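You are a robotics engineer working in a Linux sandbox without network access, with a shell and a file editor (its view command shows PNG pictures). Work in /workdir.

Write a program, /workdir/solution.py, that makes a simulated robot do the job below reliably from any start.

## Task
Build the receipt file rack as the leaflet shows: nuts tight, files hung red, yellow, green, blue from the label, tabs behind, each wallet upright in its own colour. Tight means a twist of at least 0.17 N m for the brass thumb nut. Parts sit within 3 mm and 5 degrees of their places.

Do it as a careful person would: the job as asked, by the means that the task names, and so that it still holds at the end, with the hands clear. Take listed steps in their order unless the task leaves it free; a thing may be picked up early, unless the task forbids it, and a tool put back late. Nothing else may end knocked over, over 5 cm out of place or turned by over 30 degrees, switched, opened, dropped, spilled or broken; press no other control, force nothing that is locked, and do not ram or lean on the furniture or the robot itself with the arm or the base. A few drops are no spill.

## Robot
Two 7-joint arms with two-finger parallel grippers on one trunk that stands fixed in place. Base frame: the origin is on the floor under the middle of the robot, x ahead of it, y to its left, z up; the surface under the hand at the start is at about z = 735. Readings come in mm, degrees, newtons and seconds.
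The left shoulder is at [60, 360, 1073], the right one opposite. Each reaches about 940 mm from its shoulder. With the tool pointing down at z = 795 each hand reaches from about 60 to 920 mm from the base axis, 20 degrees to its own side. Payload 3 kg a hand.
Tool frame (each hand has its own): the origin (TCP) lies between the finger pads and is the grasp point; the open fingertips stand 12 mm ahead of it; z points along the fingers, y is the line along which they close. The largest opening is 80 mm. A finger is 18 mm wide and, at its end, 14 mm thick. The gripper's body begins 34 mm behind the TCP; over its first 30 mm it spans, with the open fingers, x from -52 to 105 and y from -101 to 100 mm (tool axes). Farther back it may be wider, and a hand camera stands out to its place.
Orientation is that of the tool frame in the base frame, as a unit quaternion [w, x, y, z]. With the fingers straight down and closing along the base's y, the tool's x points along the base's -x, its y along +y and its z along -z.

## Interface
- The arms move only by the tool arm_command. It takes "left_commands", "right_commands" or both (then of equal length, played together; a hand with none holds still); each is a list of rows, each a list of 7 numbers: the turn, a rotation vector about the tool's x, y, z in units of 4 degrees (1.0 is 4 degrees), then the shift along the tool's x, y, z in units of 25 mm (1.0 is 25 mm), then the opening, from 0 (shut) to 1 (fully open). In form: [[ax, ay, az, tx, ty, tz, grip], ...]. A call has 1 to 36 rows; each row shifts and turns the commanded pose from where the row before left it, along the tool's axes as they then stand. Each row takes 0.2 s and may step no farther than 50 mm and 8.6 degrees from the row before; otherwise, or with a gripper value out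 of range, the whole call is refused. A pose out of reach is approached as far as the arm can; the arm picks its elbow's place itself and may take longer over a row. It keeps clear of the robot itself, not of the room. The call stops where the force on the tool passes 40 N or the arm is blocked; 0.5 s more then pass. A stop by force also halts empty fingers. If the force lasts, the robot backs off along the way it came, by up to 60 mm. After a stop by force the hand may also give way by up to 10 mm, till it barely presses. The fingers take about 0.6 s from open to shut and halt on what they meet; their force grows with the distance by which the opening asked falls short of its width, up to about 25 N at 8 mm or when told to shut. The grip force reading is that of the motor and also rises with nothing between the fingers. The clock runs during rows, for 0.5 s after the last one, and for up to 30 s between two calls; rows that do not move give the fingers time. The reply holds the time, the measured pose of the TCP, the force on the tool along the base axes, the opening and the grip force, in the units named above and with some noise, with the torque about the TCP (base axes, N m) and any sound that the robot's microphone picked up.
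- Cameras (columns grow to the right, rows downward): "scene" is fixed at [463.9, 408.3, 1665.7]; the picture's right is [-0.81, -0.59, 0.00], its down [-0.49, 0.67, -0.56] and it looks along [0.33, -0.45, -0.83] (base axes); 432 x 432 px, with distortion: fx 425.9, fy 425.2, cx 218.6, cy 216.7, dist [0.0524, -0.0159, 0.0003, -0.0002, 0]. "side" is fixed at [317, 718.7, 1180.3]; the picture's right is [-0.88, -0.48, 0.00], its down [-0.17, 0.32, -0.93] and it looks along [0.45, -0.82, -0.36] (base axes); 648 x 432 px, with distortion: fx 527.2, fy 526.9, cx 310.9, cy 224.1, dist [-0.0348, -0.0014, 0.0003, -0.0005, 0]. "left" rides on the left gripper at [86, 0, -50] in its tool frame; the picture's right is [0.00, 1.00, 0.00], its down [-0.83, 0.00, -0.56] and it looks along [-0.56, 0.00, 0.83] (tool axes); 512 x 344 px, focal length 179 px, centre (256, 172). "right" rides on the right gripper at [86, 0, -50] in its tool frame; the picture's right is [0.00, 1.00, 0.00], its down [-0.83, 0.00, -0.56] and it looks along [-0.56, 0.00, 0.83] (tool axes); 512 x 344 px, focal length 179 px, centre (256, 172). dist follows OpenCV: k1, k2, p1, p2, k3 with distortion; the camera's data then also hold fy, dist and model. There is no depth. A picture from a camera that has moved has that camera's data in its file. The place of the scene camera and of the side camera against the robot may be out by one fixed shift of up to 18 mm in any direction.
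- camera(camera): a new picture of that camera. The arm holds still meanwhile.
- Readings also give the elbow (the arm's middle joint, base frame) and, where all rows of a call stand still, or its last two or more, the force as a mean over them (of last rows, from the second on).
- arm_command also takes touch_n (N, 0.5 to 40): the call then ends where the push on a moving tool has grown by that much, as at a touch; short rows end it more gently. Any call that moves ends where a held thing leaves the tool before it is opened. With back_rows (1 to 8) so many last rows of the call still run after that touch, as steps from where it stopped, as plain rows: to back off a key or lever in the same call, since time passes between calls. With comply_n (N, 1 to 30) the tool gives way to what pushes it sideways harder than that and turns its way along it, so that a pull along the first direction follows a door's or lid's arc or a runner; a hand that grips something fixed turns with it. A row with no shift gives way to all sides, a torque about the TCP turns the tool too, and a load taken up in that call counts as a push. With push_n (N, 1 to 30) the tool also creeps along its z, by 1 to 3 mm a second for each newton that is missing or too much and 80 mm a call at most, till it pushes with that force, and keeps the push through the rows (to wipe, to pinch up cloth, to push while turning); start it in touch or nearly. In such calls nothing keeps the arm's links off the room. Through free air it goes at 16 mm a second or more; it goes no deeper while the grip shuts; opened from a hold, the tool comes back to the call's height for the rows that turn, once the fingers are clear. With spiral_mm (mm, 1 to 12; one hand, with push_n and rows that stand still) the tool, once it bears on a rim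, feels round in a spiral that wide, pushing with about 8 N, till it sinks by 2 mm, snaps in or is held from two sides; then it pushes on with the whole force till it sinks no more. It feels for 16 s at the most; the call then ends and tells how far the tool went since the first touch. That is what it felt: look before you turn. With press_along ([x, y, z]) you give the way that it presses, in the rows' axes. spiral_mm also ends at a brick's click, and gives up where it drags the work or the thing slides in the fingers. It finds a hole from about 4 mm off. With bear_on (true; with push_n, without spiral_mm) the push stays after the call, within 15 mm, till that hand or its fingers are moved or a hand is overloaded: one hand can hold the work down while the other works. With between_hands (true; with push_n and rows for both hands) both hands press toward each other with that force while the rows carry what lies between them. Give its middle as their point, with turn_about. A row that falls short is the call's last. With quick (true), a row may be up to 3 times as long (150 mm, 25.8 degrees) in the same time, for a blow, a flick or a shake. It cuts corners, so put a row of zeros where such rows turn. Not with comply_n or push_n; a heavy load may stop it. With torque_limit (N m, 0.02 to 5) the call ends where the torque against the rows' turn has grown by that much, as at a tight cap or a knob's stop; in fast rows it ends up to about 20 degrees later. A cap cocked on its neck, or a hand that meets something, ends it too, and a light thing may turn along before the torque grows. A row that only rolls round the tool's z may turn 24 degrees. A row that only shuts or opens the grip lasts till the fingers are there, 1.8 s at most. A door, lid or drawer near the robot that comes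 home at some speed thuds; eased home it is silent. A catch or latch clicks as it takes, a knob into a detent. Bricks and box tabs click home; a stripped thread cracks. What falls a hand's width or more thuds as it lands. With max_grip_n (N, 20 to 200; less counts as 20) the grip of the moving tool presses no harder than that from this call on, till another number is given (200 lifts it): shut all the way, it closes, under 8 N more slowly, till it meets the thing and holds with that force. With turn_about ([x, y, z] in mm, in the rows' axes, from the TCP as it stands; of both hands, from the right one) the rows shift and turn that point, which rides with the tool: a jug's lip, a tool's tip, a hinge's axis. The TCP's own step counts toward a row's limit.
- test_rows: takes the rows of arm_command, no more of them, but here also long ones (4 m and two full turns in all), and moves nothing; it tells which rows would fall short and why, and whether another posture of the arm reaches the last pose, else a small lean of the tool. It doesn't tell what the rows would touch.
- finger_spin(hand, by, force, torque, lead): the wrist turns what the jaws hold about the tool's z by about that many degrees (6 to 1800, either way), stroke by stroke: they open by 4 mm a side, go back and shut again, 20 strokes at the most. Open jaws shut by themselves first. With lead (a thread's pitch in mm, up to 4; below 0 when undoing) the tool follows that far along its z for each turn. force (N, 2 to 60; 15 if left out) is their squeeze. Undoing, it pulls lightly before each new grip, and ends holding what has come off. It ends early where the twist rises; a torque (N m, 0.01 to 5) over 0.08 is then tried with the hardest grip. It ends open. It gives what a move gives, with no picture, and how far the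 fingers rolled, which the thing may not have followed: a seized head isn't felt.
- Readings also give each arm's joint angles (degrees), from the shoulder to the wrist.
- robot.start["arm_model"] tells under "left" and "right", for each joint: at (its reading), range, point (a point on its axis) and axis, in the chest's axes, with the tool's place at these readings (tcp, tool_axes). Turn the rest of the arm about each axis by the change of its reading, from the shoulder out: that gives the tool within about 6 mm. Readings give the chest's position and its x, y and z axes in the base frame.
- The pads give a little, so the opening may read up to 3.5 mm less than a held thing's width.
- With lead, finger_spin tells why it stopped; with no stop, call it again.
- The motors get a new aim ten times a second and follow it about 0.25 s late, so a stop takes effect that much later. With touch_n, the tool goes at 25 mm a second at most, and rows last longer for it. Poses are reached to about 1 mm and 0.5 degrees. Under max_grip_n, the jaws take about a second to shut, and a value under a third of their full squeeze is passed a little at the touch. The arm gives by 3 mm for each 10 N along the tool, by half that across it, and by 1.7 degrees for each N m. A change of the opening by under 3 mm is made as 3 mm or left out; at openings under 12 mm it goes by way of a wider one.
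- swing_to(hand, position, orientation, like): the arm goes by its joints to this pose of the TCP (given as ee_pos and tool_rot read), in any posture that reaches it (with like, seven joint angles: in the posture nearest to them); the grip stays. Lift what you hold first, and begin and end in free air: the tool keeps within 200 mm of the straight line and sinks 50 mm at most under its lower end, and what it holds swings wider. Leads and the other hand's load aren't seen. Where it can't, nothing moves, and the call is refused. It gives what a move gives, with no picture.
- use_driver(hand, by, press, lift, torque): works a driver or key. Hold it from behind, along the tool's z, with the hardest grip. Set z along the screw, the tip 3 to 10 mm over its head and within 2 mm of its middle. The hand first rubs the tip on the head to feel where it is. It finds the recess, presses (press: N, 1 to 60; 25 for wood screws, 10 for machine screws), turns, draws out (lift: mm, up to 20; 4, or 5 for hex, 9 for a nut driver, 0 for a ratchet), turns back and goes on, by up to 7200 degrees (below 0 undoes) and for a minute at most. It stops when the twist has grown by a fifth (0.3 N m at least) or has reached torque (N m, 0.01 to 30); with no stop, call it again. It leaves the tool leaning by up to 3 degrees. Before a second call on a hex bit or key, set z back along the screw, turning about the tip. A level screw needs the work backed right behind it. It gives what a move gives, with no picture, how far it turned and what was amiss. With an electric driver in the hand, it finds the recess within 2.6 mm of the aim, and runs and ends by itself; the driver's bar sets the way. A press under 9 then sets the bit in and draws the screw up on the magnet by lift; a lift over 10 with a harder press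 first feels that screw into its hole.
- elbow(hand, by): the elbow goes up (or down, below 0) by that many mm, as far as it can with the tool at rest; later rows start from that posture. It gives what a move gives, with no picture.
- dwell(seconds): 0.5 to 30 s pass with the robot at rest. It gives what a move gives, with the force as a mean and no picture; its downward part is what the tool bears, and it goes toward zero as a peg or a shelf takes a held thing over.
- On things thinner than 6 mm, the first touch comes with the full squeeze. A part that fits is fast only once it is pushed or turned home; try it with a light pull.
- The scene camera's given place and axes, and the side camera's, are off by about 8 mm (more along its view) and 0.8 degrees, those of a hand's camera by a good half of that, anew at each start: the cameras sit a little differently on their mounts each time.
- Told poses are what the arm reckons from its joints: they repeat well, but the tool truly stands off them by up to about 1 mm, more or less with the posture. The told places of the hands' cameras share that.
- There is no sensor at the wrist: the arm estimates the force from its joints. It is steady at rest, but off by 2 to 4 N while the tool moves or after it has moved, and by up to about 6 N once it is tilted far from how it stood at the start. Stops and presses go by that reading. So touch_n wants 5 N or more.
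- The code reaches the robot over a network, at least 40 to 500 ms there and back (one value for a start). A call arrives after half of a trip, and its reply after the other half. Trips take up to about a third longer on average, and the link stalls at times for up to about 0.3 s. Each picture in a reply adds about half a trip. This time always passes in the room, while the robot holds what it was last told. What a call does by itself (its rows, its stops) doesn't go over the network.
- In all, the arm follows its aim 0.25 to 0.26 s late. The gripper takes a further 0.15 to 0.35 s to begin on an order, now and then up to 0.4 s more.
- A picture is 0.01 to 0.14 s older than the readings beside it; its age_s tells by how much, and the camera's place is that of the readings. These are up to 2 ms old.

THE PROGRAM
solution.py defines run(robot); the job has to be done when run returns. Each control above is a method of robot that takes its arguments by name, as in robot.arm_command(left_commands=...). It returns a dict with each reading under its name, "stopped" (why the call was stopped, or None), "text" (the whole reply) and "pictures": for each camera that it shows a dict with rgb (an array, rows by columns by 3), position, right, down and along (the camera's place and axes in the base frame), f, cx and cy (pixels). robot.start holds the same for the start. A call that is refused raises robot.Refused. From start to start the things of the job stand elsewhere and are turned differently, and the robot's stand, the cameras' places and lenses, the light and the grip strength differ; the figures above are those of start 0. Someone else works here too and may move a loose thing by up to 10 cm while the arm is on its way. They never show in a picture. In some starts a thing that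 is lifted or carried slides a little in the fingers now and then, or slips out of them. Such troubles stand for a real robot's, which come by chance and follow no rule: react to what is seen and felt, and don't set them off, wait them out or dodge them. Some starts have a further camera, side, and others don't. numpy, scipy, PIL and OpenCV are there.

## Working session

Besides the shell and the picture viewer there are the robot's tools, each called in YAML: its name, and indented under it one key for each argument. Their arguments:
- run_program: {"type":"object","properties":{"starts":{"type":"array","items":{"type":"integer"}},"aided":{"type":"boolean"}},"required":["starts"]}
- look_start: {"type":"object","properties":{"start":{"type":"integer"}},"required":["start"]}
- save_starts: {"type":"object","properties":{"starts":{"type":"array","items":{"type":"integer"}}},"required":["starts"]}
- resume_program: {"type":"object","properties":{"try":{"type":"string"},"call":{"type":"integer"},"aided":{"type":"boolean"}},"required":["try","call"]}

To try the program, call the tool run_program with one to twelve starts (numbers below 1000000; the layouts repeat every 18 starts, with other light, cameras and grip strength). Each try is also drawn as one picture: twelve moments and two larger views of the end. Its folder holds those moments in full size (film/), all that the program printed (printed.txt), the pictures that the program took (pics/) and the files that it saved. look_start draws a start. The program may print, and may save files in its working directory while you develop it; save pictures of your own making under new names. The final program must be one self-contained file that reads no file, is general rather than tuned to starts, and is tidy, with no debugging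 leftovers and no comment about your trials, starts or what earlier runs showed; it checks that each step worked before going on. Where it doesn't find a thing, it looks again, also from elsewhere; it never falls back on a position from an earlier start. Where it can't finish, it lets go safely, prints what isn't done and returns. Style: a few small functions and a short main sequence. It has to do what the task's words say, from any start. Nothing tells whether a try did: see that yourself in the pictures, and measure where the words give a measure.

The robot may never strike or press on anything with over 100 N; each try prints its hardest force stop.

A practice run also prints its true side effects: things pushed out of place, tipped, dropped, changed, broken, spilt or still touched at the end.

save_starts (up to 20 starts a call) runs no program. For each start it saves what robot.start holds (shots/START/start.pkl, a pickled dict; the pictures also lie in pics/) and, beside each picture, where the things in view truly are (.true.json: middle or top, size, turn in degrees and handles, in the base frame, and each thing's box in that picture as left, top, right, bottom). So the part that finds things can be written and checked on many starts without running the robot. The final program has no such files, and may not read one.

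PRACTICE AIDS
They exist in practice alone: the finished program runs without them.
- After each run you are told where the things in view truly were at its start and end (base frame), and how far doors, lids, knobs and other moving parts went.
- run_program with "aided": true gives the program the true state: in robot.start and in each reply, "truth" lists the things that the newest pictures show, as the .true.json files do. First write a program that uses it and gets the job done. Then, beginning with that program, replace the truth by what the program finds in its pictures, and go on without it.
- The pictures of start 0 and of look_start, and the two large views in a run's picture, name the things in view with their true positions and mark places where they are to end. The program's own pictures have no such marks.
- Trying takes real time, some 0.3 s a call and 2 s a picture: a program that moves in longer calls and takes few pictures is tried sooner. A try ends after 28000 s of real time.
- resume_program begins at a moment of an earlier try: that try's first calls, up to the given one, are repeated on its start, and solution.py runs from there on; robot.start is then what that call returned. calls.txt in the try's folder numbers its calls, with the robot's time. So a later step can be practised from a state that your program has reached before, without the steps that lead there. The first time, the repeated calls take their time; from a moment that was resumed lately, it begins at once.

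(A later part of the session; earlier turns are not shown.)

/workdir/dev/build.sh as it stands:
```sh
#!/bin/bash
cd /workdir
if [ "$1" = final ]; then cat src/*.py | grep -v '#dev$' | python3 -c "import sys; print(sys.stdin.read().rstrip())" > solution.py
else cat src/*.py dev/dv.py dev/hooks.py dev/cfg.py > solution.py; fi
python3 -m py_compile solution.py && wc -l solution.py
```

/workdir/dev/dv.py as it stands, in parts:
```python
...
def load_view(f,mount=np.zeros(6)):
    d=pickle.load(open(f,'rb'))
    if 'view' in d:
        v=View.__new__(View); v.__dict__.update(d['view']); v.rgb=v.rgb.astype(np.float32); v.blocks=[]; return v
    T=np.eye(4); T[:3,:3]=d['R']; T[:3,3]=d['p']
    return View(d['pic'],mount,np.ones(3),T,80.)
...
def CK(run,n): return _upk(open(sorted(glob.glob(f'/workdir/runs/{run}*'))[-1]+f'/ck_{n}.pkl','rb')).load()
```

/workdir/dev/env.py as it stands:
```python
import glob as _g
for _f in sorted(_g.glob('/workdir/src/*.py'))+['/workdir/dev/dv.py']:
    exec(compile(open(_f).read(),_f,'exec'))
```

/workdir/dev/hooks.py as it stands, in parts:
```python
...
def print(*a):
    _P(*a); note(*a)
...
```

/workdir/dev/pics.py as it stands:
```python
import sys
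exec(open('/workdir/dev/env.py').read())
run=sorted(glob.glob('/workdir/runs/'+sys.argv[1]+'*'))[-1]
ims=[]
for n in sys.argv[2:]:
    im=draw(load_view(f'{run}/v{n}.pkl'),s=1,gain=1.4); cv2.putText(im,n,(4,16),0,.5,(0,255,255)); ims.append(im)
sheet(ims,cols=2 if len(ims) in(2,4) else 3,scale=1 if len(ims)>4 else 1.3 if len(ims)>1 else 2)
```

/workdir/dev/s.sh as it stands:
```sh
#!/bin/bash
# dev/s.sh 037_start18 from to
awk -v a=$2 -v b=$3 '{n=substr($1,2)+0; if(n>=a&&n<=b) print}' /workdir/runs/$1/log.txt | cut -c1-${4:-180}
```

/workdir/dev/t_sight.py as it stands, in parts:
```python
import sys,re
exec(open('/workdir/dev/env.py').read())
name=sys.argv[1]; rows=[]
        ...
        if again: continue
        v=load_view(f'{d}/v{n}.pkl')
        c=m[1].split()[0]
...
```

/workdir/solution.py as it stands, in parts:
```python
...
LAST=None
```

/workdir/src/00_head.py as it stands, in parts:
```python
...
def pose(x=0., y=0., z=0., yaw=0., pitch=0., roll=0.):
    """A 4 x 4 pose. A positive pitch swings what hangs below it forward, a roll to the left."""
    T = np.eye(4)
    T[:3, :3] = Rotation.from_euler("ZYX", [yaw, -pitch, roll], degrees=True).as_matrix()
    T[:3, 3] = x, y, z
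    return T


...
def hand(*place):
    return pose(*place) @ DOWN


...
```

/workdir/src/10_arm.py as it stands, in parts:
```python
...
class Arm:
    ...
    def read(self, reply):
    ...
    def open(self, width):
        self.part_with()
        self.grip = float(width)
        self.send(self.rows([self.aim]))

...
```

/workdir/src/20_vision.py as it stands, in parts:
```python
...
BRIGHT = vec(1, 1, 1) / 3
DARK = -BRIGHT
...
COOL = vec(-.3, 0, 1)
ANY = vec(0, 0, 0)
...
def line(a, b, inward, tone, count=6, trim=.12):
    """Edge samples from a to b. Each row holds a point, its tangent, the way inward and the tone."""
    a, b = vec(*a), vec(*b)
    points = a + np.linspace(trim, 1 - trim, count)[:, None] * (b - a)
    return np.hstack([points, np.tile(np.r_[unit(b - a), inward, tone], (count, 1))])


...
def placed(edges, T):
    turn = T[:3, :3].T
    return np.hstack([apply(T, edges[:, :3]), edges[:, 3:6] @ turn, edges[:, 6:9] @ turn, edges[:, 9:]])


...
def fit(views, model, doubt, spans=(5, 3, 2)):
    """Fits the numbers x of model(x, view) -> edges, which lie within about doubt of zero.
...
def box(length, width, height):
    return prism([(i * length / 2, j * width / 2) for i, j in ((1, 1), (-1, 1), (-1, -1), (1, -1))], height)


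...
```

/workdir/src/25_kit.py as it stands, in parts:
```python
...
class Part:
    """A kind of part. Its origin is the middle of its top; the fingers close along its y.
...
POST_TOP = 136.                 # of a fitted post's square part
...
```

```bash
cd /workdir && echo 62; awk '/checkpoint 10 /{f=1} f{print; n++} n>34{exit}' runs/042_start62/log.txt | cut -c1-190; echo 47; awk '/checkpoint 12 /{f=1} f{print; n++} n>30{exit}' runs/042_start47/log.txt | cut -c1-190; echo 56;  awk '/checkpoint 21 /{f=1} f{print; n++} n>30{exit}' runs/042_start56/log.txt | cut -c1-190
```

```text
62
[281] == checkpoint 10 call 281 t 429.6
[286] locate nut 286 [621.86 357.75 758.     0.05] 0.97 0.86
[289] locate nut 289 [622.46 358.36 758.     0.04] 0.92 0.84
[289] crowd [1.1  1.05 0.01 0.01 0.   0.   0.   0.01 1.01 1.05 1.1 ]
[291]   l 5 touch_n=6 at [622.7  359.2  760.48] err [0.25 0.84 0.02] [-0.1 -0.1 -0. ] f [ 0.2 -0.2 -0.1] t [ 0.27 -0.11  0.1 ] w 29.7 
[297] sight nut 297 [ 0.    0.23  0.03  0.   -0.    0.03] 0.77
[297] base 297 [772.14  62.66 766.02   0.07] 0.87
[300]   l 5 touch_n=5 at [854.4  168.7  931.28] err [ 0.33 -0.06  4.56] [-0.2 -0.1  0.3] f [1.2 2.4 0.1] t [ 0.03 -0.05  0.01] w 21.1 row 5 (left hand): TOUCH; the commanded pose now lies on
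[300] nut on [  0.26   0.13 162.78] -0.03
[304] nut 304 [  0.33   1.38 163.59] 0.67 0.34
[304] the far left nut: the nut is not on its stud
[304]   where nut_height:1071 <- tighten:1111 <- set_nut:1133 <- attempt:1562
[304] REPORT left [853. 168. 931. -13.  25.  -0.] False
[304] REPORT right [ 480. -350. 1040.    0.   -0.    0.] False
[305] TRUTH [([630.0, 429.0, 751.0], -90.0, 0)]
[308] swing left [-0.3   0.   -0.22] 0.34 [0.8, -20.1, 0.5, 144.9, 0.4, 55.0, 1.1]
[318] match nut [312, 315, 318] [864.31 175.54 918.53 145.79   1.72  85.75] 0.97 0.96 0.77
[327] match nut [321, 324, 327, 312, 315, 318] [864.23 175.43 918.55 136.18  -0.04  89.05] 0.98 0.96 0.88
[327] boss [np.float64(0.46), np.float64(0.46), np.float64(0.36), np.float64(0.36)] [867.86 179.22 918.64 136.18  -0.04  89.05]
[327] hunted nut [867.86 179.22 918.64 -43.03 -39.96 -88.76] 89.05
[328] test 17 left hand would fall short: row 2, 3, 4, 5, 6, 7 (row 2: the arm is stretched; short by 3.0 mm and 6.0 degrees; another posture of the arm reaches the last pose)
[329] test 10 every row is in reach
[329] transfer left [860.77 171.83 924.6   46.21  40.95  -0.05] [626.02  63.92 764.25   0.12  25.     0.  ] [ -6.13   0.   -10.14] 946.6
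[332]   l 9 touch_n=6 at [860.5  171.7  923.88] err [-0.26 -0.08 -0.73] [-0.1  0.3 -0.2] f [ 0.8  1.2 -0.1] t [ 0.17 -0.2   0.21] w 34.3 
[335]   l 7 touch_n=5 at [625.6   63.4  762.58] err [-0.35 -0.46  2.34] [ 0.  -0.3  0.2] f [-1.   1.9  2.6] t [ 0.19 -0.31 -0.07] w 20.9 
[339] swing left [ 0.7  -0.2  -0.12] 0.34 [0.5, -19.8, 0.8, 144.6, 0.5, 55.3, 1.1]
[348] match nut [342, 345, 348] [ 625.57   63.92  755.81 -175.32  -87.47 -179.32] 1.0 1.0 0.7
[357] match nut [351, 354, 357, 342, 345, 348] [ 625.73   63.37  755.84 -163.35  -88.7  -165.15] 1.0 0.97 0.75
[357] boss [np.float64(0.38), np.float64(0.38), np.float64(0.35), np.float64(0.35)] [ 630.97   63.54  755.72 -163.35  -88.7  -165.15]
[357] hunted nut [ 630.97   63.54  755.72 -163.35  -88.7  -165.15] 91.26
[358] test 6 every row is in reach
[358] transfer right [625.37  63.39 759.78   1.86   8.74  -0.34] [629.75  63.93 760.98   0.12  -5.     0.  ] [-3.94  0.   -5.69] 781.78
[360]   r 9 touch_n=6 at [625.85  63.3  759.77] err [ 0.46 -0.1  -0.05] [ 0.1 -0.2 -0.1] f [ 0.5 -0.9 -1.6] t [0.11 0.07 0.15] w 34.3 
[363]   r 7 touch_n=5 at [629.25  63.6  760.77] err [-0.54 -0.35  3.78] [ 0.2  0.  -0.1] f [ 0.7  1.1 -0.7] t [-0.01  0.05  0.17] w 20.9 row 7 (right hand): TOUCH; the commanded pose now lie
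[374] match nut [368, 371, 374] [626.87  60.39 756.17  10.81 -85.97  12.95] 0.99 0.99 0.49
47
[413] == checkpoint 12 call 413 t 884.6
[415] swing left [-0.2  -0.2   0.66] 0.36 [0.6, -20.2, 0.7, 144.9, 0.4, 55.0, 1.0]
[419] locate nut 419 [630.6  263.41 758.    -0.3 ] 0.97 0.82
[423] locate nut 423 [631.18 263.27 758.    -0.29] 0.99 0.91
[423] crowd [1.09 1.05 1.01 0.01 0.   0.   0.   0.01 0.01 1.04 1.09]
[425]   l 4 touch_n=6 at [632.2  261.6  760.96] err [ 1.   -1.68  0.43] [ 0.1  0.  -0.1] f [1.5 1.1 0.5] t [-0.03  0.1  -0.08] w 29.1 
[429]   l 5 touch_n=5.0 at [630.6   12.8  761.16] err [-0.41 -1.52  3.66] [ 0.   0.  -0.2] f [-0.2 -0.9  1.2] t [ 0.05 -0.1  -0.06] w 21.3 row 5 (left hand): TOUCH; the commanded pose now li
[432] swing left [-0.8   0.1  -0.74] 0.28 [0.5, -20.1, 0.8, 145.0, 0.5, 54.9, 1.1]
[436] locate nut 436 [629.4   12.99 758.66   0.02] 1.0 0.77
[439] locate nut 439 [628.78  12.57 758.66   0.02] 1.0 0.91
[439] crowd [0.1  0.05 0.02 0.01 0.   0.   0.   0.01 0.01 0.04 0.08]
[441]   r 5 touch_n=6 at [629.19  12.48 768.5 ] err [ 0.4  -0.06  7.39] [ 0.  0. -0.] f [-1.7 -1.6 -0.3] t [ 0.11  0.12 -0.02] w 29.7 row 5 (right hand): TOUCH; the commanded pose now lies o
[441] the far right nut: the fingers came down on the nut
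[441]   where grasp:636 <- take_nut:1021 <- fetch_nut:1038 <- set_nut:1128 <- attempt:1562
[441] REPORT left [ 479.  350. 1039.    0.    0.   -0.] False
[441] REPORT right [629.  12. 769.   0.  25.   0.] False
[442] TRUTH [([630.0, 379.0, 751.0], -90.0, 0)]
[446] swing right [-0.31 -0.52 -0.4 ] 0.34 [0.8, -20.2, 0.4, 145.0, 0.4, 55.1, 0.9]
[455] match nut [449, 452, 455] [647.04  39.32 754.38   0.45  -0.18  -0.11] 1.0 0.95 0.76
[457] swing right [-0.41  0.08  0.3 ] 0.2 [-0.6, -20.2, 1.9, 144.7, 0.7, 55.5, 0.7]
[466] match nut [460, 463, 466, 449, 452, 455] [646.34  39.14 753.66  -1.34   0.74   0.17] 1.0 0.89 0.82
[466] boss [np.float64(0.31), np.float64(0.31), np.float64(0.24), np.float64(0.24)] [646.27  39.12 758.91  -1.34   0.74   0.17]
[466] hunted nut [646.27  39.12 758.91  -1.34   0.74   0.17] 0.76
[468] swing left [-0.2   0.1   0.26] 0.36 [0.0, -20.2, 1.3, 145.0, 0.6, 54.9, 0.8]
[472] locate nut 472 [647.12  39.08 758.91   0.01] 1.0 0.64
[475] locate nut 475 [644.62  39.33 758.91   0.01] 1.0 0.89
[475] crowd [1.1  1.05 1.02 1.01 1.01 1.   1.01 1.02 1.04 1.07 1.11]
[478]   r 4 touch_n=6 at [643.99  39.78 766.2 ] err [-0.66  0.41  4.79] [ 0. -0. -0.] f [-1.7 -2.5  1.4] t [0.13 0.07 0.07] w 28.8 row 4 (right hand): TOUCH; the commanded pose now lies on t
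[478] the far right nut: the fingers came down on the nut
[478]   where grasp:636 <- take_nut:1021 <- fetch_nut:1038 <- set_nut:1128 <- attempt:1562
[478] REPORT left [ 480.  350. 1040.   -0.    0.    0.] False
56
[879] == checkpoint 21 call 879 t 1724.2
[881] swing right [ 0.03 -0.26 -0.17] 0.23 [0.8, -20.1, 0.2, 144.9, 0.0, 55.1, 1.1]
[885] locate red wallet 885 [ 810.98 -381.37  880.      0.22] 0.93 0.82
[888]   r 5 touch_n=6 at [ 745.53 -381.06  879.23] err [-0.47  0.6  -0.82] [-0.1  0.2 -0. ] f [-1.  -1.6  0.9] t [ 0.17 -0.1  -0.04] w 27.6 
[895] sight red wallet 895 [ 0.93 -0.    6.17  0.03  3.52  0.14] 0.77
[897]   r 8 touch_n=5 at [ 720.43 -151.76 1040.53] err [-0.03  0.27 -0.8 ] [-0.2  0.2  0. ] f [0.5 1.2 0.5] t [-0.26  0.07  0.15] w 10.8 
[898]   r 8 touch_n=5 at [ 720.93 -151.76 1029.33] err [ 0.38  0.25 24.67] [-0.2  0.1  0. ] f [-0.6  1.   2.4] t [-0.33 -0.11 -0.02] w 10.8 row 5 (right hand): TOUCH; the commanded pose now 
[898] the red wallet: a wallet does not go into its file
[898]   where file_wallet:1245 <- set_wallet:1257 <- attempt:1562
[898] REPORT left [ 480.  350. 1040.    0.   -0.    0.] False
[898] REPORT right [ 721. -152. 1029.   90.   31.   -0.] 10.8
[899] TRUTH [([720.0, -93.0, 959.0], 90.0, 4)]
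[901] test 5 every row is in reach
[904]   r 7 touch_n=5 at [ 741.23 -381.16  879.13] err [-1.07  0.89  5.26] [ 0.1 -0.1  0.3] f [1.3 0.  1.3] t [ 0.03 -0.01 -0.09] w 10.8 row 6 (right hand): TOUCH; the commanded pose now lie
[909] swing right [-0.07  0.04  0.33] 0.28 [1.6, -20.0, -0.6, 144.7, 0.0, 55.4, 1.1]
[918] match red wallet [912, 915, 918] [ 804.98 -381.77  810.66   -0.13    0.02   -0.35] 0.86 0.86 0.72
[918] hunted red wallet [ 804.96 -381.35  878.66   -0.13    0.02   -0.35] 0.35
[922] locate red wallet 922 [ 806.66 -381.17  878.66    0.24] 0.93 0.88
[925]   r 5 touch_n=6 at [ 742.13 -381.46  878.73] err [ 0.49 -0.05  0.03] [ 0.  -0.1  0.4] f [ 0.2 -2.   2. ] t [ 0.04 -0.06  0.05] w 28.0 
[932] sight red wallet 932 [ 0.36 -0.1   0.56 -0.01 -0.21  0.22] 0.83
[934]   r 8 touch_n=5 at [ 720.23 -150.46 1041.93] err [-0.24  0.76 -0.37] [-0.3 -0.3  0.2] f [1.9 0.8 1.6] t [-0.34  0.28  0.14] w 10.8 
[935]   r 8 touch_n=5 at [ 720.03 -150.76 1004.63] err [-0.37  0.4  -0.78] [-0.3 -0.3  0.2] f [0.1 1.  1.8] t [-0.28 -0.09  0.04] w 10.8 
[936]   r 8 touch_n=5 at [ 720.43 -150.96  967.83] err [-0.01  0.22 -0.62] [-0.3 -0.3  0.2] f [0.3 0.5 0.6] t [-0.14  0.01  0.2 ] w 10.8 
[937]   r 8 touch_n=5 at [ 720.63 -150.86  931.03] err [ 0.15  0.34 -0.46] [-0.3 -0.3  0.2] f [0.4 1.4 1.8] t [-0.29  0.18  0.09] w 10.8 
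[939] wallet [ 0.31  0.07  2.63 -0.3   0.1  -0.02]
[945] filed 945
[946] == checkpoint 22 call 946 t 1827.3
[948] swing right [0.13 0.04 0.23] 0.11 [0.7, -20.0, 0.4, 144.7, 0.1, 55.3, 0.9]
[949] == checkpoint end call 949 t 1832.9
```

```bash
cd /workdir && python3 dev/pics.py 042_start62 297 304 321 324; grep "checkpoint 2[01]" runs/042_start58/log.txt; cat > dev/cfg.py <<'E'
RESUME='042_start58/ck_21'; FIRST=22; LAST=22
WALLET_GRIP = hand(-66, 0, -25, 0, 35)
E
dev/build.sh dev
```

```text
[803] == checkpoint 20 call 803 t 1771.1
[829] == checkpoint 21 call 829 t 1820.2
1718 solution.py
```

View /workdir/v/a.png

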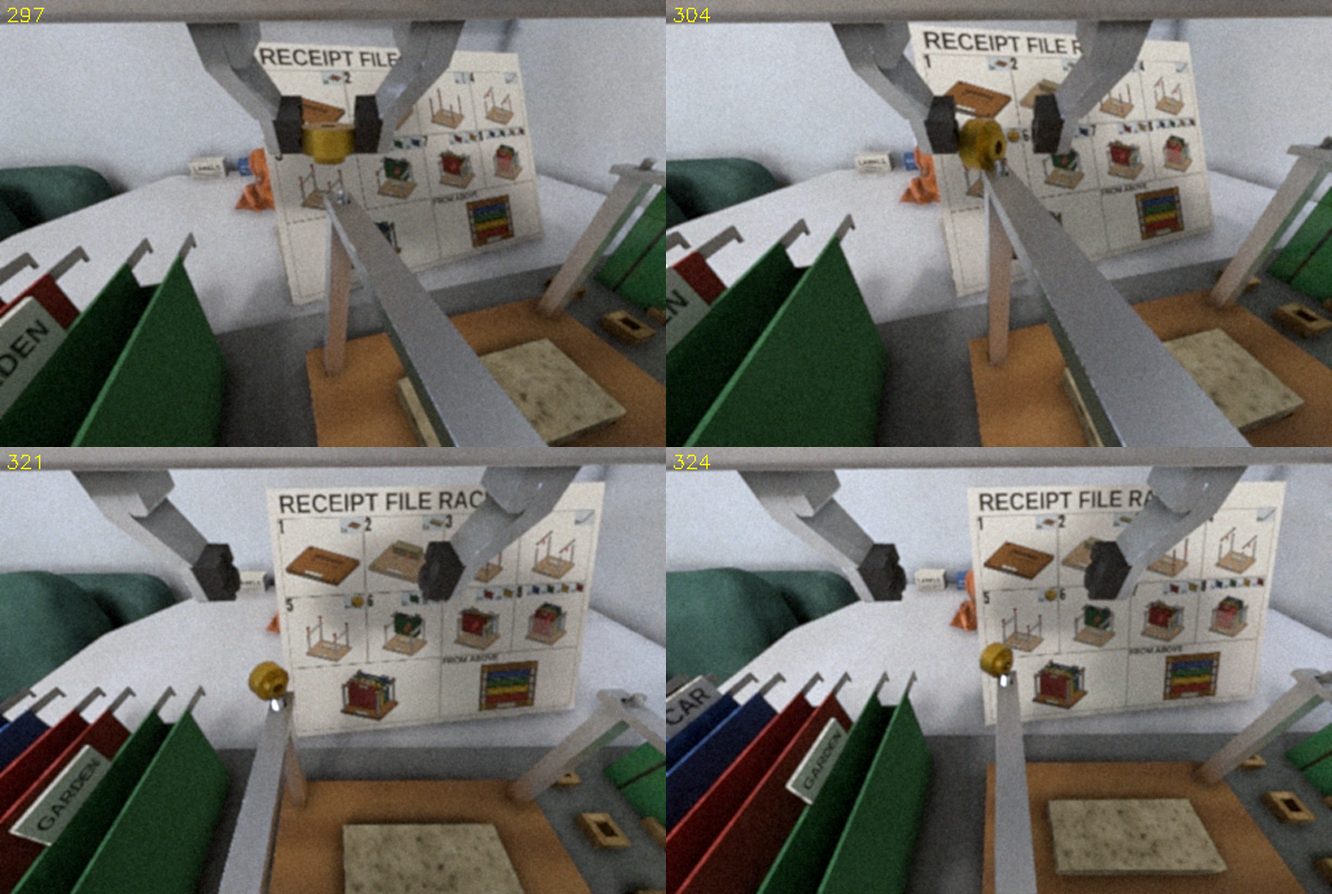

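resume_program:
  try: "042_start58"
  call: 829
  aided: true

```text
start 58: the program ran to its end; ended at 1993 s after 99 calls; force stops 0; side effects: none; picture: runs/043_start58/film.png
truly, at the start (base frame, mm): granite weight middle [645.0, -433.0, 759.0], turned -115.0 degrees; square post middle [720.0, -218.0, 826.0], turned -90.0 degrees; square post middle [775.0, -218.0, 826.0], turned -90.0 degrees; square post middle [830.0, -218.0, 826.0], turned -90.0 degrees; square post middle [885.0, -218.0, 826.0], turned -90.0 degrees; file rail middle [610.0, -36.0, 755.0], turned -90.0 degrees; file rail middle [657.0, -36.0, 755.0], turned -90.0 degrees; red receipt file middle [795.0, 237.0, 817.0], turned 0.0 degrees; red paper wallet middle [810.0, -333.0, 812.0], turned 0.0 degrees; yellow receipt file middle [795.0, 369.0, 817.0], turned 0.0 degrees; yellow paper wallet middle [810.0, -437.0, 812.0], turned 0.0 degrees; green receipt file middle [795.0, 171.0, 817.0], turned 0.0 degrees; green paper wallet middle [810.0, -281.0, 812.0], turned 0.0 degrees; blue receipt file middle [795.0, 303.0, 817.0], turned 0.0 degrees; blue paper wallet middle [810.0, -385.0, 812.0], turned 0.0 degrees; brass thumb nut middle [630.0, 329.0, 751.0], turned -90.0 degrees
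truly, at the end (base frame, mm): granite weight middle [802.0, -37.0, 765.0], turned 90.0 degrees; square post middle [855.0, 69.0, 832.0], turned -92.0 degrees; square post middle [691.0, 70.0, 832.0], turned -93.0 degrees; square post middle [690.0, -142.0, 832.0], turned -93.0 degrees; square post middle [854.0, -143.0, 832.0], turned -93.0 degrees; file rail middle [771.0, -142.0, 905.0], turned -180.0 degrees; file rail middle [773.0, 69.0, 905.0], turned 0.0 degrees; red receipt file middle [722.0, -37.0, 863.0], turned -90.0 degrees; red paper wallet middle [775.0, -332.0, 812.0], turned -1.0 degrees; yellow receipt file middle [756.0, -36.0, 863.0], turned -91.0 degrees; yellow paper wallet middle [756.0, -36.0, 862.0], turned 90.0 degrees; green receipt file middle [790.0, -36.0, 863.0], turned -91.0 degrees; green paper wallet middle [790.0, -38.0, 862.0], turned 90.0 degrees; blue receipt file middle [824.0, -37.0, 863.0], turned -90.0 degrees; blue paper wallet middle [823.0, -42.0, 862.0], turned 90.0 degrees; brass thumb nut middle [691.0, 70.0, 915.0], turned -93.0 degrees
the red wallet: the red wallet slipped out of the fingers
the red wallet: the red wallet has fallen over
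the red wallet: the red wallet has fallen over
the red wallet: the red wallet has fallen over
the red wallet: the red wallet has fallen over
the red wallet: the red wallet has fallen over
the red wallet: the red wallet has fallen over
NOT DONE the red wallet
```

```bash
cd /workdir; grep -h -A1 "nut on" runs/042*/log.txt | grep -v "^--" | paste - - | sed 's/  */ /g' | cut -c1-140; grep -A22 "^def start_nut" /tmp/src_039/60_nuts.py; sed -n 295,305p runs/042_start62/elbow.txt | head -0; grep -E "^(29[6-9]|30[0-4]) " runs/042_start62/elbow.txt; tail -20 runs/043*/log.txt | cut -c1-170
```

```text
[313] nut on [ 0.12 0.94 161.8 ] -0.27	[317] nut 317 [ -0.25 -0.82 161.55] 0.77 0.82
[378] nut on [ 0.13 -0.49 160.99] -0.47	[382] nut 382 [ 0.09 0.24 161.26] 0.79 0.77
[454] nut on [ 0.62 0.04 162.16] -1.46	[458] nut 458 [ -0.01 0.02 161.46] 0.81 0.73
[548] nut on [ 1.01 0.22 161.82] 0.38	[552] nut 552 [ -0.06 0.13 161.44] 0.78 0.68
[309] nut on [ -0.41 0.07 162.41] -0.12	[313] nut 313 [ -0.12 -0.39 161.78] 0.79 0.82
[374] nut on [ 0.11 -0.22 162.5 ] -0.31	[378] nut 378 [ 0.39 1.02 161.98] 0.8 0.73
[298] nut on [ 0.53 0.64 161.62] -0.23	[302] nut 302 [ -0.07 -0.18 161.76] 0.78 0.73
[366] nut on [ 0.14 0.89 161.57] 0.72	[370] nut 370 [ -0.16 -0.35 161.53] 0.79 0.73
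[440] nut on [ 0.03 -0.1 162.01] -0.75	[444] nut 444 [ 0.03 -0.11 161.64] 0.78 0.86
[523] nut on [ 0.53 0.09 162.1 ] -0.85	[527] nut 527 [ 0.09 -0.25 161.52] 0.81 0.8
[318] nut on [ -0.22 0.61 161.91] 0.9	[322] nut 322 [ -0.52 -1.24 161.56] 0.78 0.73
[397] nut on [ -0.14 0.49 162.15] -1.44	[401] nut 401 [ 0.12 0.23 161.58] 0.77 0.82
[471] nut on [ 0.63 -0.2 161.74] -0.12	[475] nut 475 [ -0.18 0.88 161.83] 0.78 0.7
[587] nut on [ 1.07 -0.4 161.7 ] -0.19	[591] nut 591 [ -0.1 0.35 161.84] 0.77 0.75
[326] nut on [ -0.39 -0.34 161.79] -0.0	[330] nut 330 [ -0.08 -0.21 161.4 ] 0.8 0.86
[393] nut on [ -0.34 1.14 161.56] 0.72	[397] nut 397 [ 0.21 0.46 161.52] 0.78 0.91
[467] nut on [ 0.4 0.14 162.11] -0.2	[471] nut 471 [ 0.08 -0.31 161.41] 0.76 0.68
[552] nut on [ -0.5 -0.07 161.98] 0.74	[556] nut 556 [ 0.12 -0.35 161.62] 0.78 0.84
[300] nut on [ 0.26 0.13 162.78] -0.03	[304] nut 304 [ 0.33 1.38 163.59] 0.67 0.34
[494] nut on [ 0.24 0.01 163.39] 1.26	[495] TEXT heard: thud
def start_nut(job, arm, socket):
    """Sets the held nut on its stud and gives it a first turn."""
    def hold(height, share):
        return moved(wrench(job, arm, socket, NUT_SEAT + THREAD + height, share, LEAN), (0, 0, slid))

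    slid = 0
    arm.move(hold(35, 0), hold(14, 0))
    find_base(job, sight(arm), 2)
    slid = at(inv(arm.load) @ inv(nut_grip()))[2]
    arm.move(hold(5, .8), within=1)
    arm.feel(hold(-4, .8), 5, 2)
    note("nut on", at(inv(job.base) @ arm.tool @ arm.load) - socket, slid)  #dev
    stroke(arm, hold(-.5, -1), hold(0, 0))


def tighten(job, arm, socket):
    """Runs a nut down its stud, till it sits on the rail and holds the twist."""
    height, pitch = NUT_SEAT + THREAD, LEAN if socket[0] > 0 else 0

    def hold(share):
        return wrench(job, arm, socket, height, share, pitch)

    for _ in range(12):
296 l [854. 170. 945. -14.  25.   0.] elbow [ 322.  240. 1227.] j [ 31.  48. -24.  77.  28.  34. -15.]
298 l [854. 169. 935.  34.  25.   0.] elbow [ 319.  189. 1176.] j [ 44.  61. -46.  66.  24.  49.  43.]
299 l [854. 168. 935.  35.  25.  -0.] elbow [ 319.  190. 1175.] j [ 44.  61. -46.  66.  24.  50.  44.]
300 l [854. 169. 931.  35.  25.  -0.] elbow [ 320.  190. 1174.] j [ 44.  61. -46.  66.  24.  49.  44.]
301 l [853. 168. 930. -13.  25.  -0.] elbow [ 324.  238. 1221.] j [ 31.  50. -24.  77.  29.  34. -15.]
302 l [853. 168. 931. -13.  25.  -0.] elbow [ 324.  238. 1221.] j [ 31.  50. -24.  77.  29.  34. -15.]
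303 l [853. 168. 931. -13.  25.  -0.] elbow [ 324.  238. 1221.] j [ 31.  50. -24.  77.  29.  34. -15.]
[898] REPORT right [ 754. -380. 1023.   -0.   -0.   -0.] False
[899] TRUTH [([775.0, -332.0, 812.0], -1.0, 0)]
[903] swing right [-0.24  0.2  -0.16] 0.2 [1.0, -20.2, 0.5, 144.9, 0.1, 55.2, 1.4]
[912] match red wallet [906, 909, 912] [ 775.29 -332.07  811.13   -0.63   -0.09 -179.81] 0.92 0.91 0.75
[912] hunted red wallet [ 775.18 -331.85  743.13   -0.63   -0.09 -179.81] 179.79
[912] the red wallet: the red wallet has fallen over
[912]   where recover:1517 <- attempt:1561
[912] REPORT left [ 480.  350. 1040.    0.   -0.   -0.] False
[912] REPORT right [ 797. -248. 1024.    0.   -0.    0.] False
[913] TRUTH [([775.0, -332.0, 812.0], -1.0, 0)]
[917] swing right [-0.54 -0.1   0.14] 0.23 [0.8, -20.2, 0.5, 144.8, 0.5, 55.3, 1.0]
[926] match red wallet [920, 923, 926] [ 775.5  -331.94  810.93   -0.82    0.14 -179.87] 0.9 0.89 0.77
[926] hunted red wallet [ 775.66 -331.78  742.93   -0.82    0.14 -179.87] 179.81
[926] the red wallet: the red wallet has fallen over
[926]   where recover:1517 <- attempt:1561
[926] REPORT left [ 480.  350. 1040.    0.   -0.   -0.] False
[926] REPORT right [ 755. -249. 1024.    0.    0.   -0.] False
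[927] TRUTH [([775.0, -332.0, 812.0], -1.0, 0)]
[927] NOT DONE the red wallet
[928] == checkpoint end call 928 t 1993.1
```

```bash
cd /workdir && head -22 runs/043*/log.txt | cut -c1-190; dev/s.sh 042_start58 829 845; grep -E "^(8[34][0-9]) " runs/043*/elbow.txt
```

```text
[831] swing right [-0.34  0.1  -0.36] 0.2 [0.8, -20.0, 0.5, 144.8, 0.2, 55.3, 1.2]
[835] locate red wallet 835 [ 811.76 -332.92  880.     -0.13] 0.94 0.8
[839]   r 5 touch_n=6 at [ 744.86 -333.7   855.24] err [-0.9  -0.89  0.19] [-0.1 -0.  -0.4] f [0.  0.4 1.3] t [ 0.01  0.28 -0.01] w 27.6 
[842] LOST red wallet [ 811.3  -334.29  999.04   -0.62   -0.09   -0.05] 0.0 after 3.4 [  0.4   0.  118.8]
[842]   r 8  at [ 745.26 -333.6   974.14] err [ -0.49  -0.78 -95.94] [-0.   0.1 -0.5] f [ 0.4 -0.9  1.3] t [ 0.13  0.32 -0.03] w 0.0 row 5 (right hand): the held thing left the tool; the com
[842] the red wallet: the red wallet slipped out of the fingers
[842]   where send:167 <- _logged:1665 <- glide:180 <- take_wallet:1233 <- set_wallet:1256 <- attempt:1562
[842] REPORT left [ 479.  350. 1040.    0.   -0.   -0.] False
[842] REPORT right [ 745. -334.  974.   -1.   35.   -0.] False
[843] TRUTH [([775.0, -333.0, 812.0], -1.0, 0)]
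[847] swing right [-0.04  0.    0.54] 0.28 [0.7, -20.2, 0.6, 144.8, 0.4, 55.3, 1.2]
[856] match red wallet [850, 853, 856] [ 775.01 -331.95  809.98   -0.65    0.8     0.22] 0.9 0.82 0.75
[856] hunted red wallet [ 775.96 -331.7   741.99   -0.65    0.8  -179.78] 179.17
[856] the red wallet: the red wallet has fallen over
[856]   where recover:1517 <- attempt:1561
[856] REPORT left [ 480.  350. 1040.   -0.   -0.   -0.] False
[856] REPORT right [ 830. -250. 1023.    0.   -0.    0.] False
[857] TRUTH [([775.0, -332.0, 812.0], -1.0, 0)]
[861] swing right [ 0.76 -0.1   0.44] 0.34 [0.7, -20.0, 0.6, 144.6, 0.2, 55.3, 1.4]
[870] match red wallet [864, 867, 870] [ 775.62 -331.9   810.68   -0.93    0.14 -179.74] 0.89 0.86 0.82
[870] hunted red wallet [ 775.79 -331.6   742.68   -0.93    0.14 -179.74] 179.71
[870] the red wallet: the red wallet has fallen over
[829] == checkpoint 21 call 829 t 1820.2
[831] swing right [-0.14 -0.2  -0.26] 0.16 [0.9, -20.1, 0.4, 144.9, 0.2, 55.1, 1.1]
[835] locate red wallet 835 [ 810.83 -333.03  880.     -0.05] 0.93 0.85
[838]   r 5 touch_n=6 at [ 746.06 -332.7   880.14] err [0.23 0.23 0.19] [-0.1  0.2 -0.2] f [-0.5  0.5  1.1] t [-0.11  0.25 -0.05] w 27.6 
[841] LOST red wallet [ 810.36 -333.18  993.26   -0.07    0.02    0.14] 0.0 after 3.5 [ -0.6  -0.3 113.1]
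[841]   r 8  at [ 745.36 -333.1   993.24] err [  -0.49   -0.12 -101.74] [ 0.1 -0.  -0.1] f [-0.1 -0.7  2. ] t [-0.02  0.33 -0.12] w 0.0 row 4 (right hand): the held thing left the 
[841] the red wallet: the red wallet slipped out of the fingers
[841]   where send:167 <- _logged:1665 <- glide:180 <- take_wallet:1233 <- set_wallet:1256 <- attempt:1562
[841] REPORT left [ 479.  350. 1040.    0.   -0.   -0.] False
[841] REPORT right [ 745. -333.  993.   -0.   35.    0.] False
[842] TRUTH [([771.0, -264.0, 763.0], -3.0, 89)]
830 r [ 580. -300. 1060.    0.    1.    0.] elbow [ 115. -266. 1381.] j [ 107.   17. -104.  124.   19.   61.   -8.]
832 r [ 749. -334. 1001.   -0.   15.    0.] elbow [ 251. -354. 1338.] j [  1.  21.   1. 105.  -1.  39.   3.]
833 r [ 749. -334.  951.   -0.   15.    0.] elbow [ 270. -354. 1323.] j [  1.  25.   1. 107.  -1.  33.   3.]
834 r [ 749. -333.  951.   -0.   15.    0.] elbow [ 269. -353. 1324.] j [  2.  25.   1. 107.  -1.  33.   3.]
836 r [ 746. -334.  951.    0.   35.    0.] elbow [ 261. -348. 1330.] j [  5.  23.  -3. 120.  -5.   2.   7.]
837 r [ 747. -332.  881.    0.   35.    0.] elbow [ 298. -343. 1296.] j [  6.  32.  -4. 119.  -5.  -6.   8.]
838 r [ 745. -334.  880.   -0.   35.   -0.] elbow [ 297. -341. 1297.] j [  6.  32.  -5. 119.  -4.  -6.   8.]
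839 r [ 745. -334.  855.   -0.   35.   -0.] elbow [ 310. -339. 1282.] j [  6.  36.  -5. 118.  -4.  -9.   8.]
840 r [ 745. -334.  855.   -0.   35.    0.] elbow [ 310. -340. 1283.] j [  6.  36.  -5. 118.  -4.  -9.   8.]
841 r [ 745. -333.  875.   -0.   35.   -0.] elbow [ 299. -341. 1294.] j [  6.  33.  -5. 119.  -4.  -6.   8.]
842 r [ 745. -334.  974.   -1.   35.   -0.] elbow [ 248. -347. 1340.] j [  6.  21.  -4. 120.  -4.   4.   7.]
844 l [ 480.  350. 1040.   -0.   -0.   -0.] elbow [  30.  360. 1398.] j [  1. -20.   0. 145.   0.  55.   1.]
845 r [ 745. -333.  975.   -0.   35.   -0.] elbow [ 248. -347. 1340.] j [  6.  21.  -4. 120.  -4.   4.   7.]
846 r [ 579. -300. 1060.   -0.    0.    0.] elbow [ 122. -353. 1394.] j [  7.  -4.  -1. 124.   0.  59.   7.]
848 r [ 832. -416. 1023.    0.   -0.    0.] elbow [ 352. -379. 1217.] j [-3. 49. -2. 51.  1. 80. -4.]
849 r [ 832. -416. 1023.    0.    0.    0.] elbow [ 352. -379. 1218.] j [-3. 49. -2. 51.  1. 80. -4.]
```

```bash
cd /workdir && ls runs/035_start3 runs/036_start1 | grep -v "pkl" | head -30; for r in 035_start3 036_start1 036_start2 037_start25 037_start27 039_start42; do echo "## $r"; grep -h -A6 "slipped" runs/$r/log.txt | grep -i "truth\|slipped\|LOST" | cut -c1-250; ls runs/$r/scene*.png 2>/dev/null | tr '\n' ' '; echo; done
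```

```text
runs/035_start3:
calls.txt
elbow.txt
film
film.png
log.txt
pics
printed.txt
scene662.png
solution.py

runs/036_start1:
calls.txt
elbow.txt
film
film.png
log.txt
pics
printed.txt
scene248.png
scene797.png
solution.py
## 035_start3
[657] red file: the part slipped out of the fingers
runs/035_start3/scene662.png 
## 036_start1
[243] nut 1: the part slipped out of the fingers
[792] yellow wallet: the part slipped out of the fingers
runs/036_start1/scene248.png runs/036_start1/scene797.png 
## 036_start2
[142] post 2: the part slipped out of the fingers
runs/036_start2/scene147.png runs/036_start2/scene158.png 
## 037_start25
[352] nut 2: the part slipped out of the fingers
runs/037_start25/scene336.png runs/037_start25/scene357.png runs/037_start25/scene366.png 
## 037_start27
[865] red wallet: the part slipped out of the fingers
runs/037_start27/scene870.png runs/037_start27/scene889.png 
## 039_start42
[103] T the rail slipped out of the fingers
[124] LOST post [710.26 -81.48 943.22   0.     0.38   0.  ] 0.0 after 5.0 [-9.  85.8 47.2]
[124] T the post slipped out of the fingers
[149] LOST nut [778.89 147.61 962.01 -11.12  -0.3    0.2 ] 0.0 after 4.9 [149.5 -58.2 204.6]
[149] T the nut slipped out of the fingers
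[174] LOST green wallet [ 810.23 -230.9  1069.7    -0.29   -0.2    -0.15] 0.0 after 4.8 [  0.9   0.5 190.8]
[174] T the green wallet slipped out of the fingers
[196] LOST red wallet [ 810.13 -283.11  900.21   -0.29    0.17    0.21] 0.0 after 1.3 [ 0.   0.2 19.9]
[196] T the red wallet slipped out of the fingers
[222] LOST blue file [ 794.96  354.06 1072.38    0.23   -0.13   -0.02] 0.0 after 5.3 [  0.1   0.4 203.7]
[222] T the blue file slipped out of the fingers
[246] LOST yellow file [ 794.83  419.13 1001.33    0.1    -0.02   -0.12] 0.0 after 4.1 [ -0.4   0.4 132.5]
[246] T the yellow file slipped out of the fingers
```

```bash
cd /workdir && ls runs/042_start58/film | head -20; python3 dev/pics.py 042_start58 835 849 852 855 2>&1 | tail -1; ls runs/042_start58/v8[3-6]*.pkl
```

```text
00_0s.png
01_70s.png
02_116s.png
03_238s.png
04_453s.png
05_704s.png
06_873s.png
07_1201s.png
08_1649s.png
09_1893s.png
10_1940s.png
11_1992s.png
runs/042_start58/v835.pkl
runs/042_start58/v849.pkl
runs/042_start58/v85.pkl
runs/042_start58/v852.pkl
runs/042_start58/v855.pkl
runs/042_start58/v863.pkl
runs/042_start58/v866.pkl
runs/042_start58/v869.pkl
```

```bash
cd /workdir && python3 - <<'E'
import cv2,glob,numpy as np
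fs=['runs/035_start3/scene662.png','runs/036_start1/scene248.png','runs/036_start1/scene797.png','runs/036_start2/scene147.png','runs/037_start25/scene357.png','runs/037_start27/scene870.png',sorted(glob.glob('runs/042_start58/scene*'))[0],sorted(glob.glob('runs/042_start54/scene*'))[0],sorted(glob.glob('runs/042_start51/scene*'))[1]]
ims=[]
for f in fs:
    im=cv2.imread(f); im=cv2.resize(im[60:330,40:400],None,fx=1.45,fy=1.45,interpolation=cv2.INTER_CUBIC); cv2.putText(im,f[5:],(5,15),0,.5,(0,255,255),1); ims.append(im)
cv2.imwrite('v/a.png',np.vstack([np.hstack(ims[i:i+3]) for i in (0,3,6)]))
E
```

```text
(no output)
```

View /workdir/v/a.png

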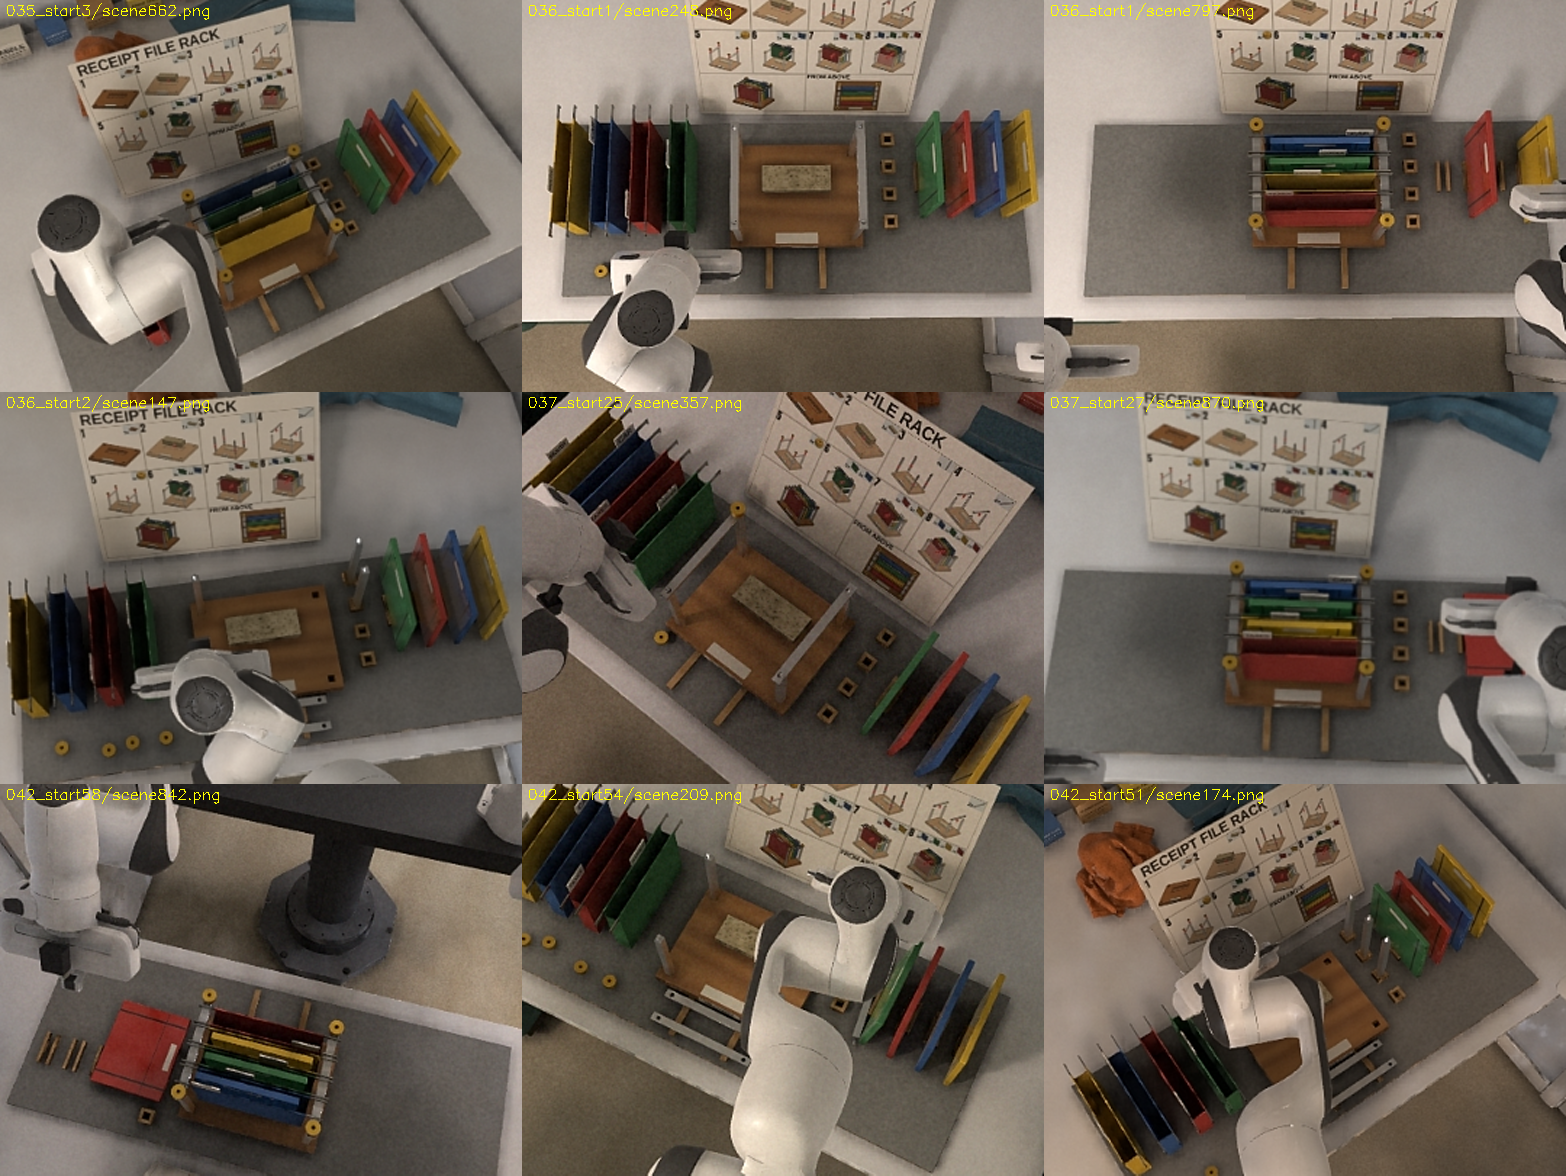

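```bash
cd /workdir && cat > /tmp/a.py <<'E'
import re
exec(open('/workdir/dev/env.py').read())
def mk(r,n,w=6):
    return Part("post", "metal", box(12, 12, 152),
            *(line((-6, y, 0), (-6, y, -140), -Y * np.sign(y)*6, ANY, 14, .01) for y in (-w, w)),
            *(line((0, y, 3), (0, y, 12), -Y * y, DARK, n) for y in (-r, r) if n),
            line((-5, -2, 0), (-5, 2, 0), -Z, BRIGHT, 8), line((-6, -4, -152), (-6, 4, -152), Z, COOL, 8),
            outlined=False, play=(2, 24, 14))
cases=[]
for d in sorted(glob.glob('/workdir/runs/042*')):
    L=open(d+'/log.txt').read(); kit=CK(d.split('/')[-1],3)['job']['kit']
    ns=[int(m) for m in re.findall(r'\] post (\d+) \[',L)][:5]
    for k,n in enumerate(ns):
        if k==1: continue
        T=kit@pose((-80,0,-25,30,85)[k],-182,POST_TOP-6); cases.append((load_view(f'{d}/v{n}.pkl'),T,d[-7:],k))
for r,n in ((3,8),(3,3),(2.7,3),(2.7,8),(2.5,8),(3,0)):
    P=mk(r,n); out=[]
    for v,T,d,k in cases:
        edges=P.edges(T,v)[:-8]
        x,share=fit([v],lambda x,_:placed(edges,T@pose(x[0],x[1],0,0,x[2],x[3])),(1.5,4,.4,.4),(6,4,3,2)); out.append(np.r_[x,share])
    out=np.array(out); print(r,n,out.mean(0),out.std(0),out[:,0].round(1))
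E
python3 /tmp/a.py
```

```text
3 8 [ 0.03 -0.02 -0.09 -0.04  0.81] [0.35 0.28 0.04 0.11 0.07] [-0.1 -0.2  0.2 -0.1 -0.1  0.1  0.2  0.4  0.5 -0.4 -0.6  0.   0.2  0.9 -0.8 -0.3  0.   0.1 -0.3  0.2 -0.3  0.4 -0.2  0.2  0.4  0.1  0.5 -0.2 -0.3  0.5 -0.3]
3 3 [-0.08 -0.02 -0.09 -0.04  0.83] [0.34 0.24 0.04 0.07 0.07] [-0.2 -0.2  0.  -0.  -0.   0.1  0.2  0.3  0.2 -0.6 -0.5  0.2  0.1  0.5 -0.9 -0.4 -0.1  0.1 -0.6  0.  -0.5  0.3 -0.3  0.1  0.3 -0.1  0.4 -0.4 -0.4  0.2 -0.4]
2.7 3 [-0.11 -0.06 -0.09 -0.02  0.85] [0.34 0.21 0.04 0.05 0.08] [-0.3 -0.1 -0.  -0.1 -0.   0.1  0.2  0.4  0.1 -0.7 -0.4  0.2  0.2  0.4 -1.  -0.5  0.   0.1 -0.7 -0.  -0.4  0.3 -0.2 -0.   0.1 -0.2  0.5 -0.5 -0.5 -0.1 -0.4]
2.7 8 [ 0.   -0.07 -0.09 -0.01  0.87] [0.4  0.22 0.04 0.06 0.08] [-0.1  0.2  0.2  0.2  0.1  0.1  0.2  0.6  0.2 -0.6 -0.6  0.1  0.4  0.6 -0.9 -0.5  0.2  0.3 -0.8  0.1 -0.2  0.4 -0.  -0.1  0.3 -0.1  0.7 -0.4 -0.5  0.1 -0.2]
2.5 8 [-0.32 -0.06 -0.08 -0.01  0.86] [0.41 0.2  0.04 0.06 0.08] [-0.4 -0.1  0.4 -0.1 -0.1 -0.2 -0.   0.3 -0.1 -1.3 -0.4  0.1 -0.1 -0.1 -1.1 -0.6 -0.1  0.1 -0.6 -0.5 -0.8 -0.1 -0.6 -0.2 -0.3 -0.5  0.5 -0.9 -0.7 -0.6 -0.8]
3 0 [-0.15 -0.03 -0.09 -0.04  0.84] [0.32 0.21 0.04 0.06 0.08] [-0.3 -0.2  0.1 -0.1 -0.1  0.   0.1  0.2  0.  -0.8 -0.5  0.2  0.1  0.4 -0.9 -0.5 -0.1  0.1 -0.5 -0.1 -0.6  0.2 -0.3 -0.   0.2 -0.2  0.4 -0.5 -0.5 -0.  -0.5]
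```

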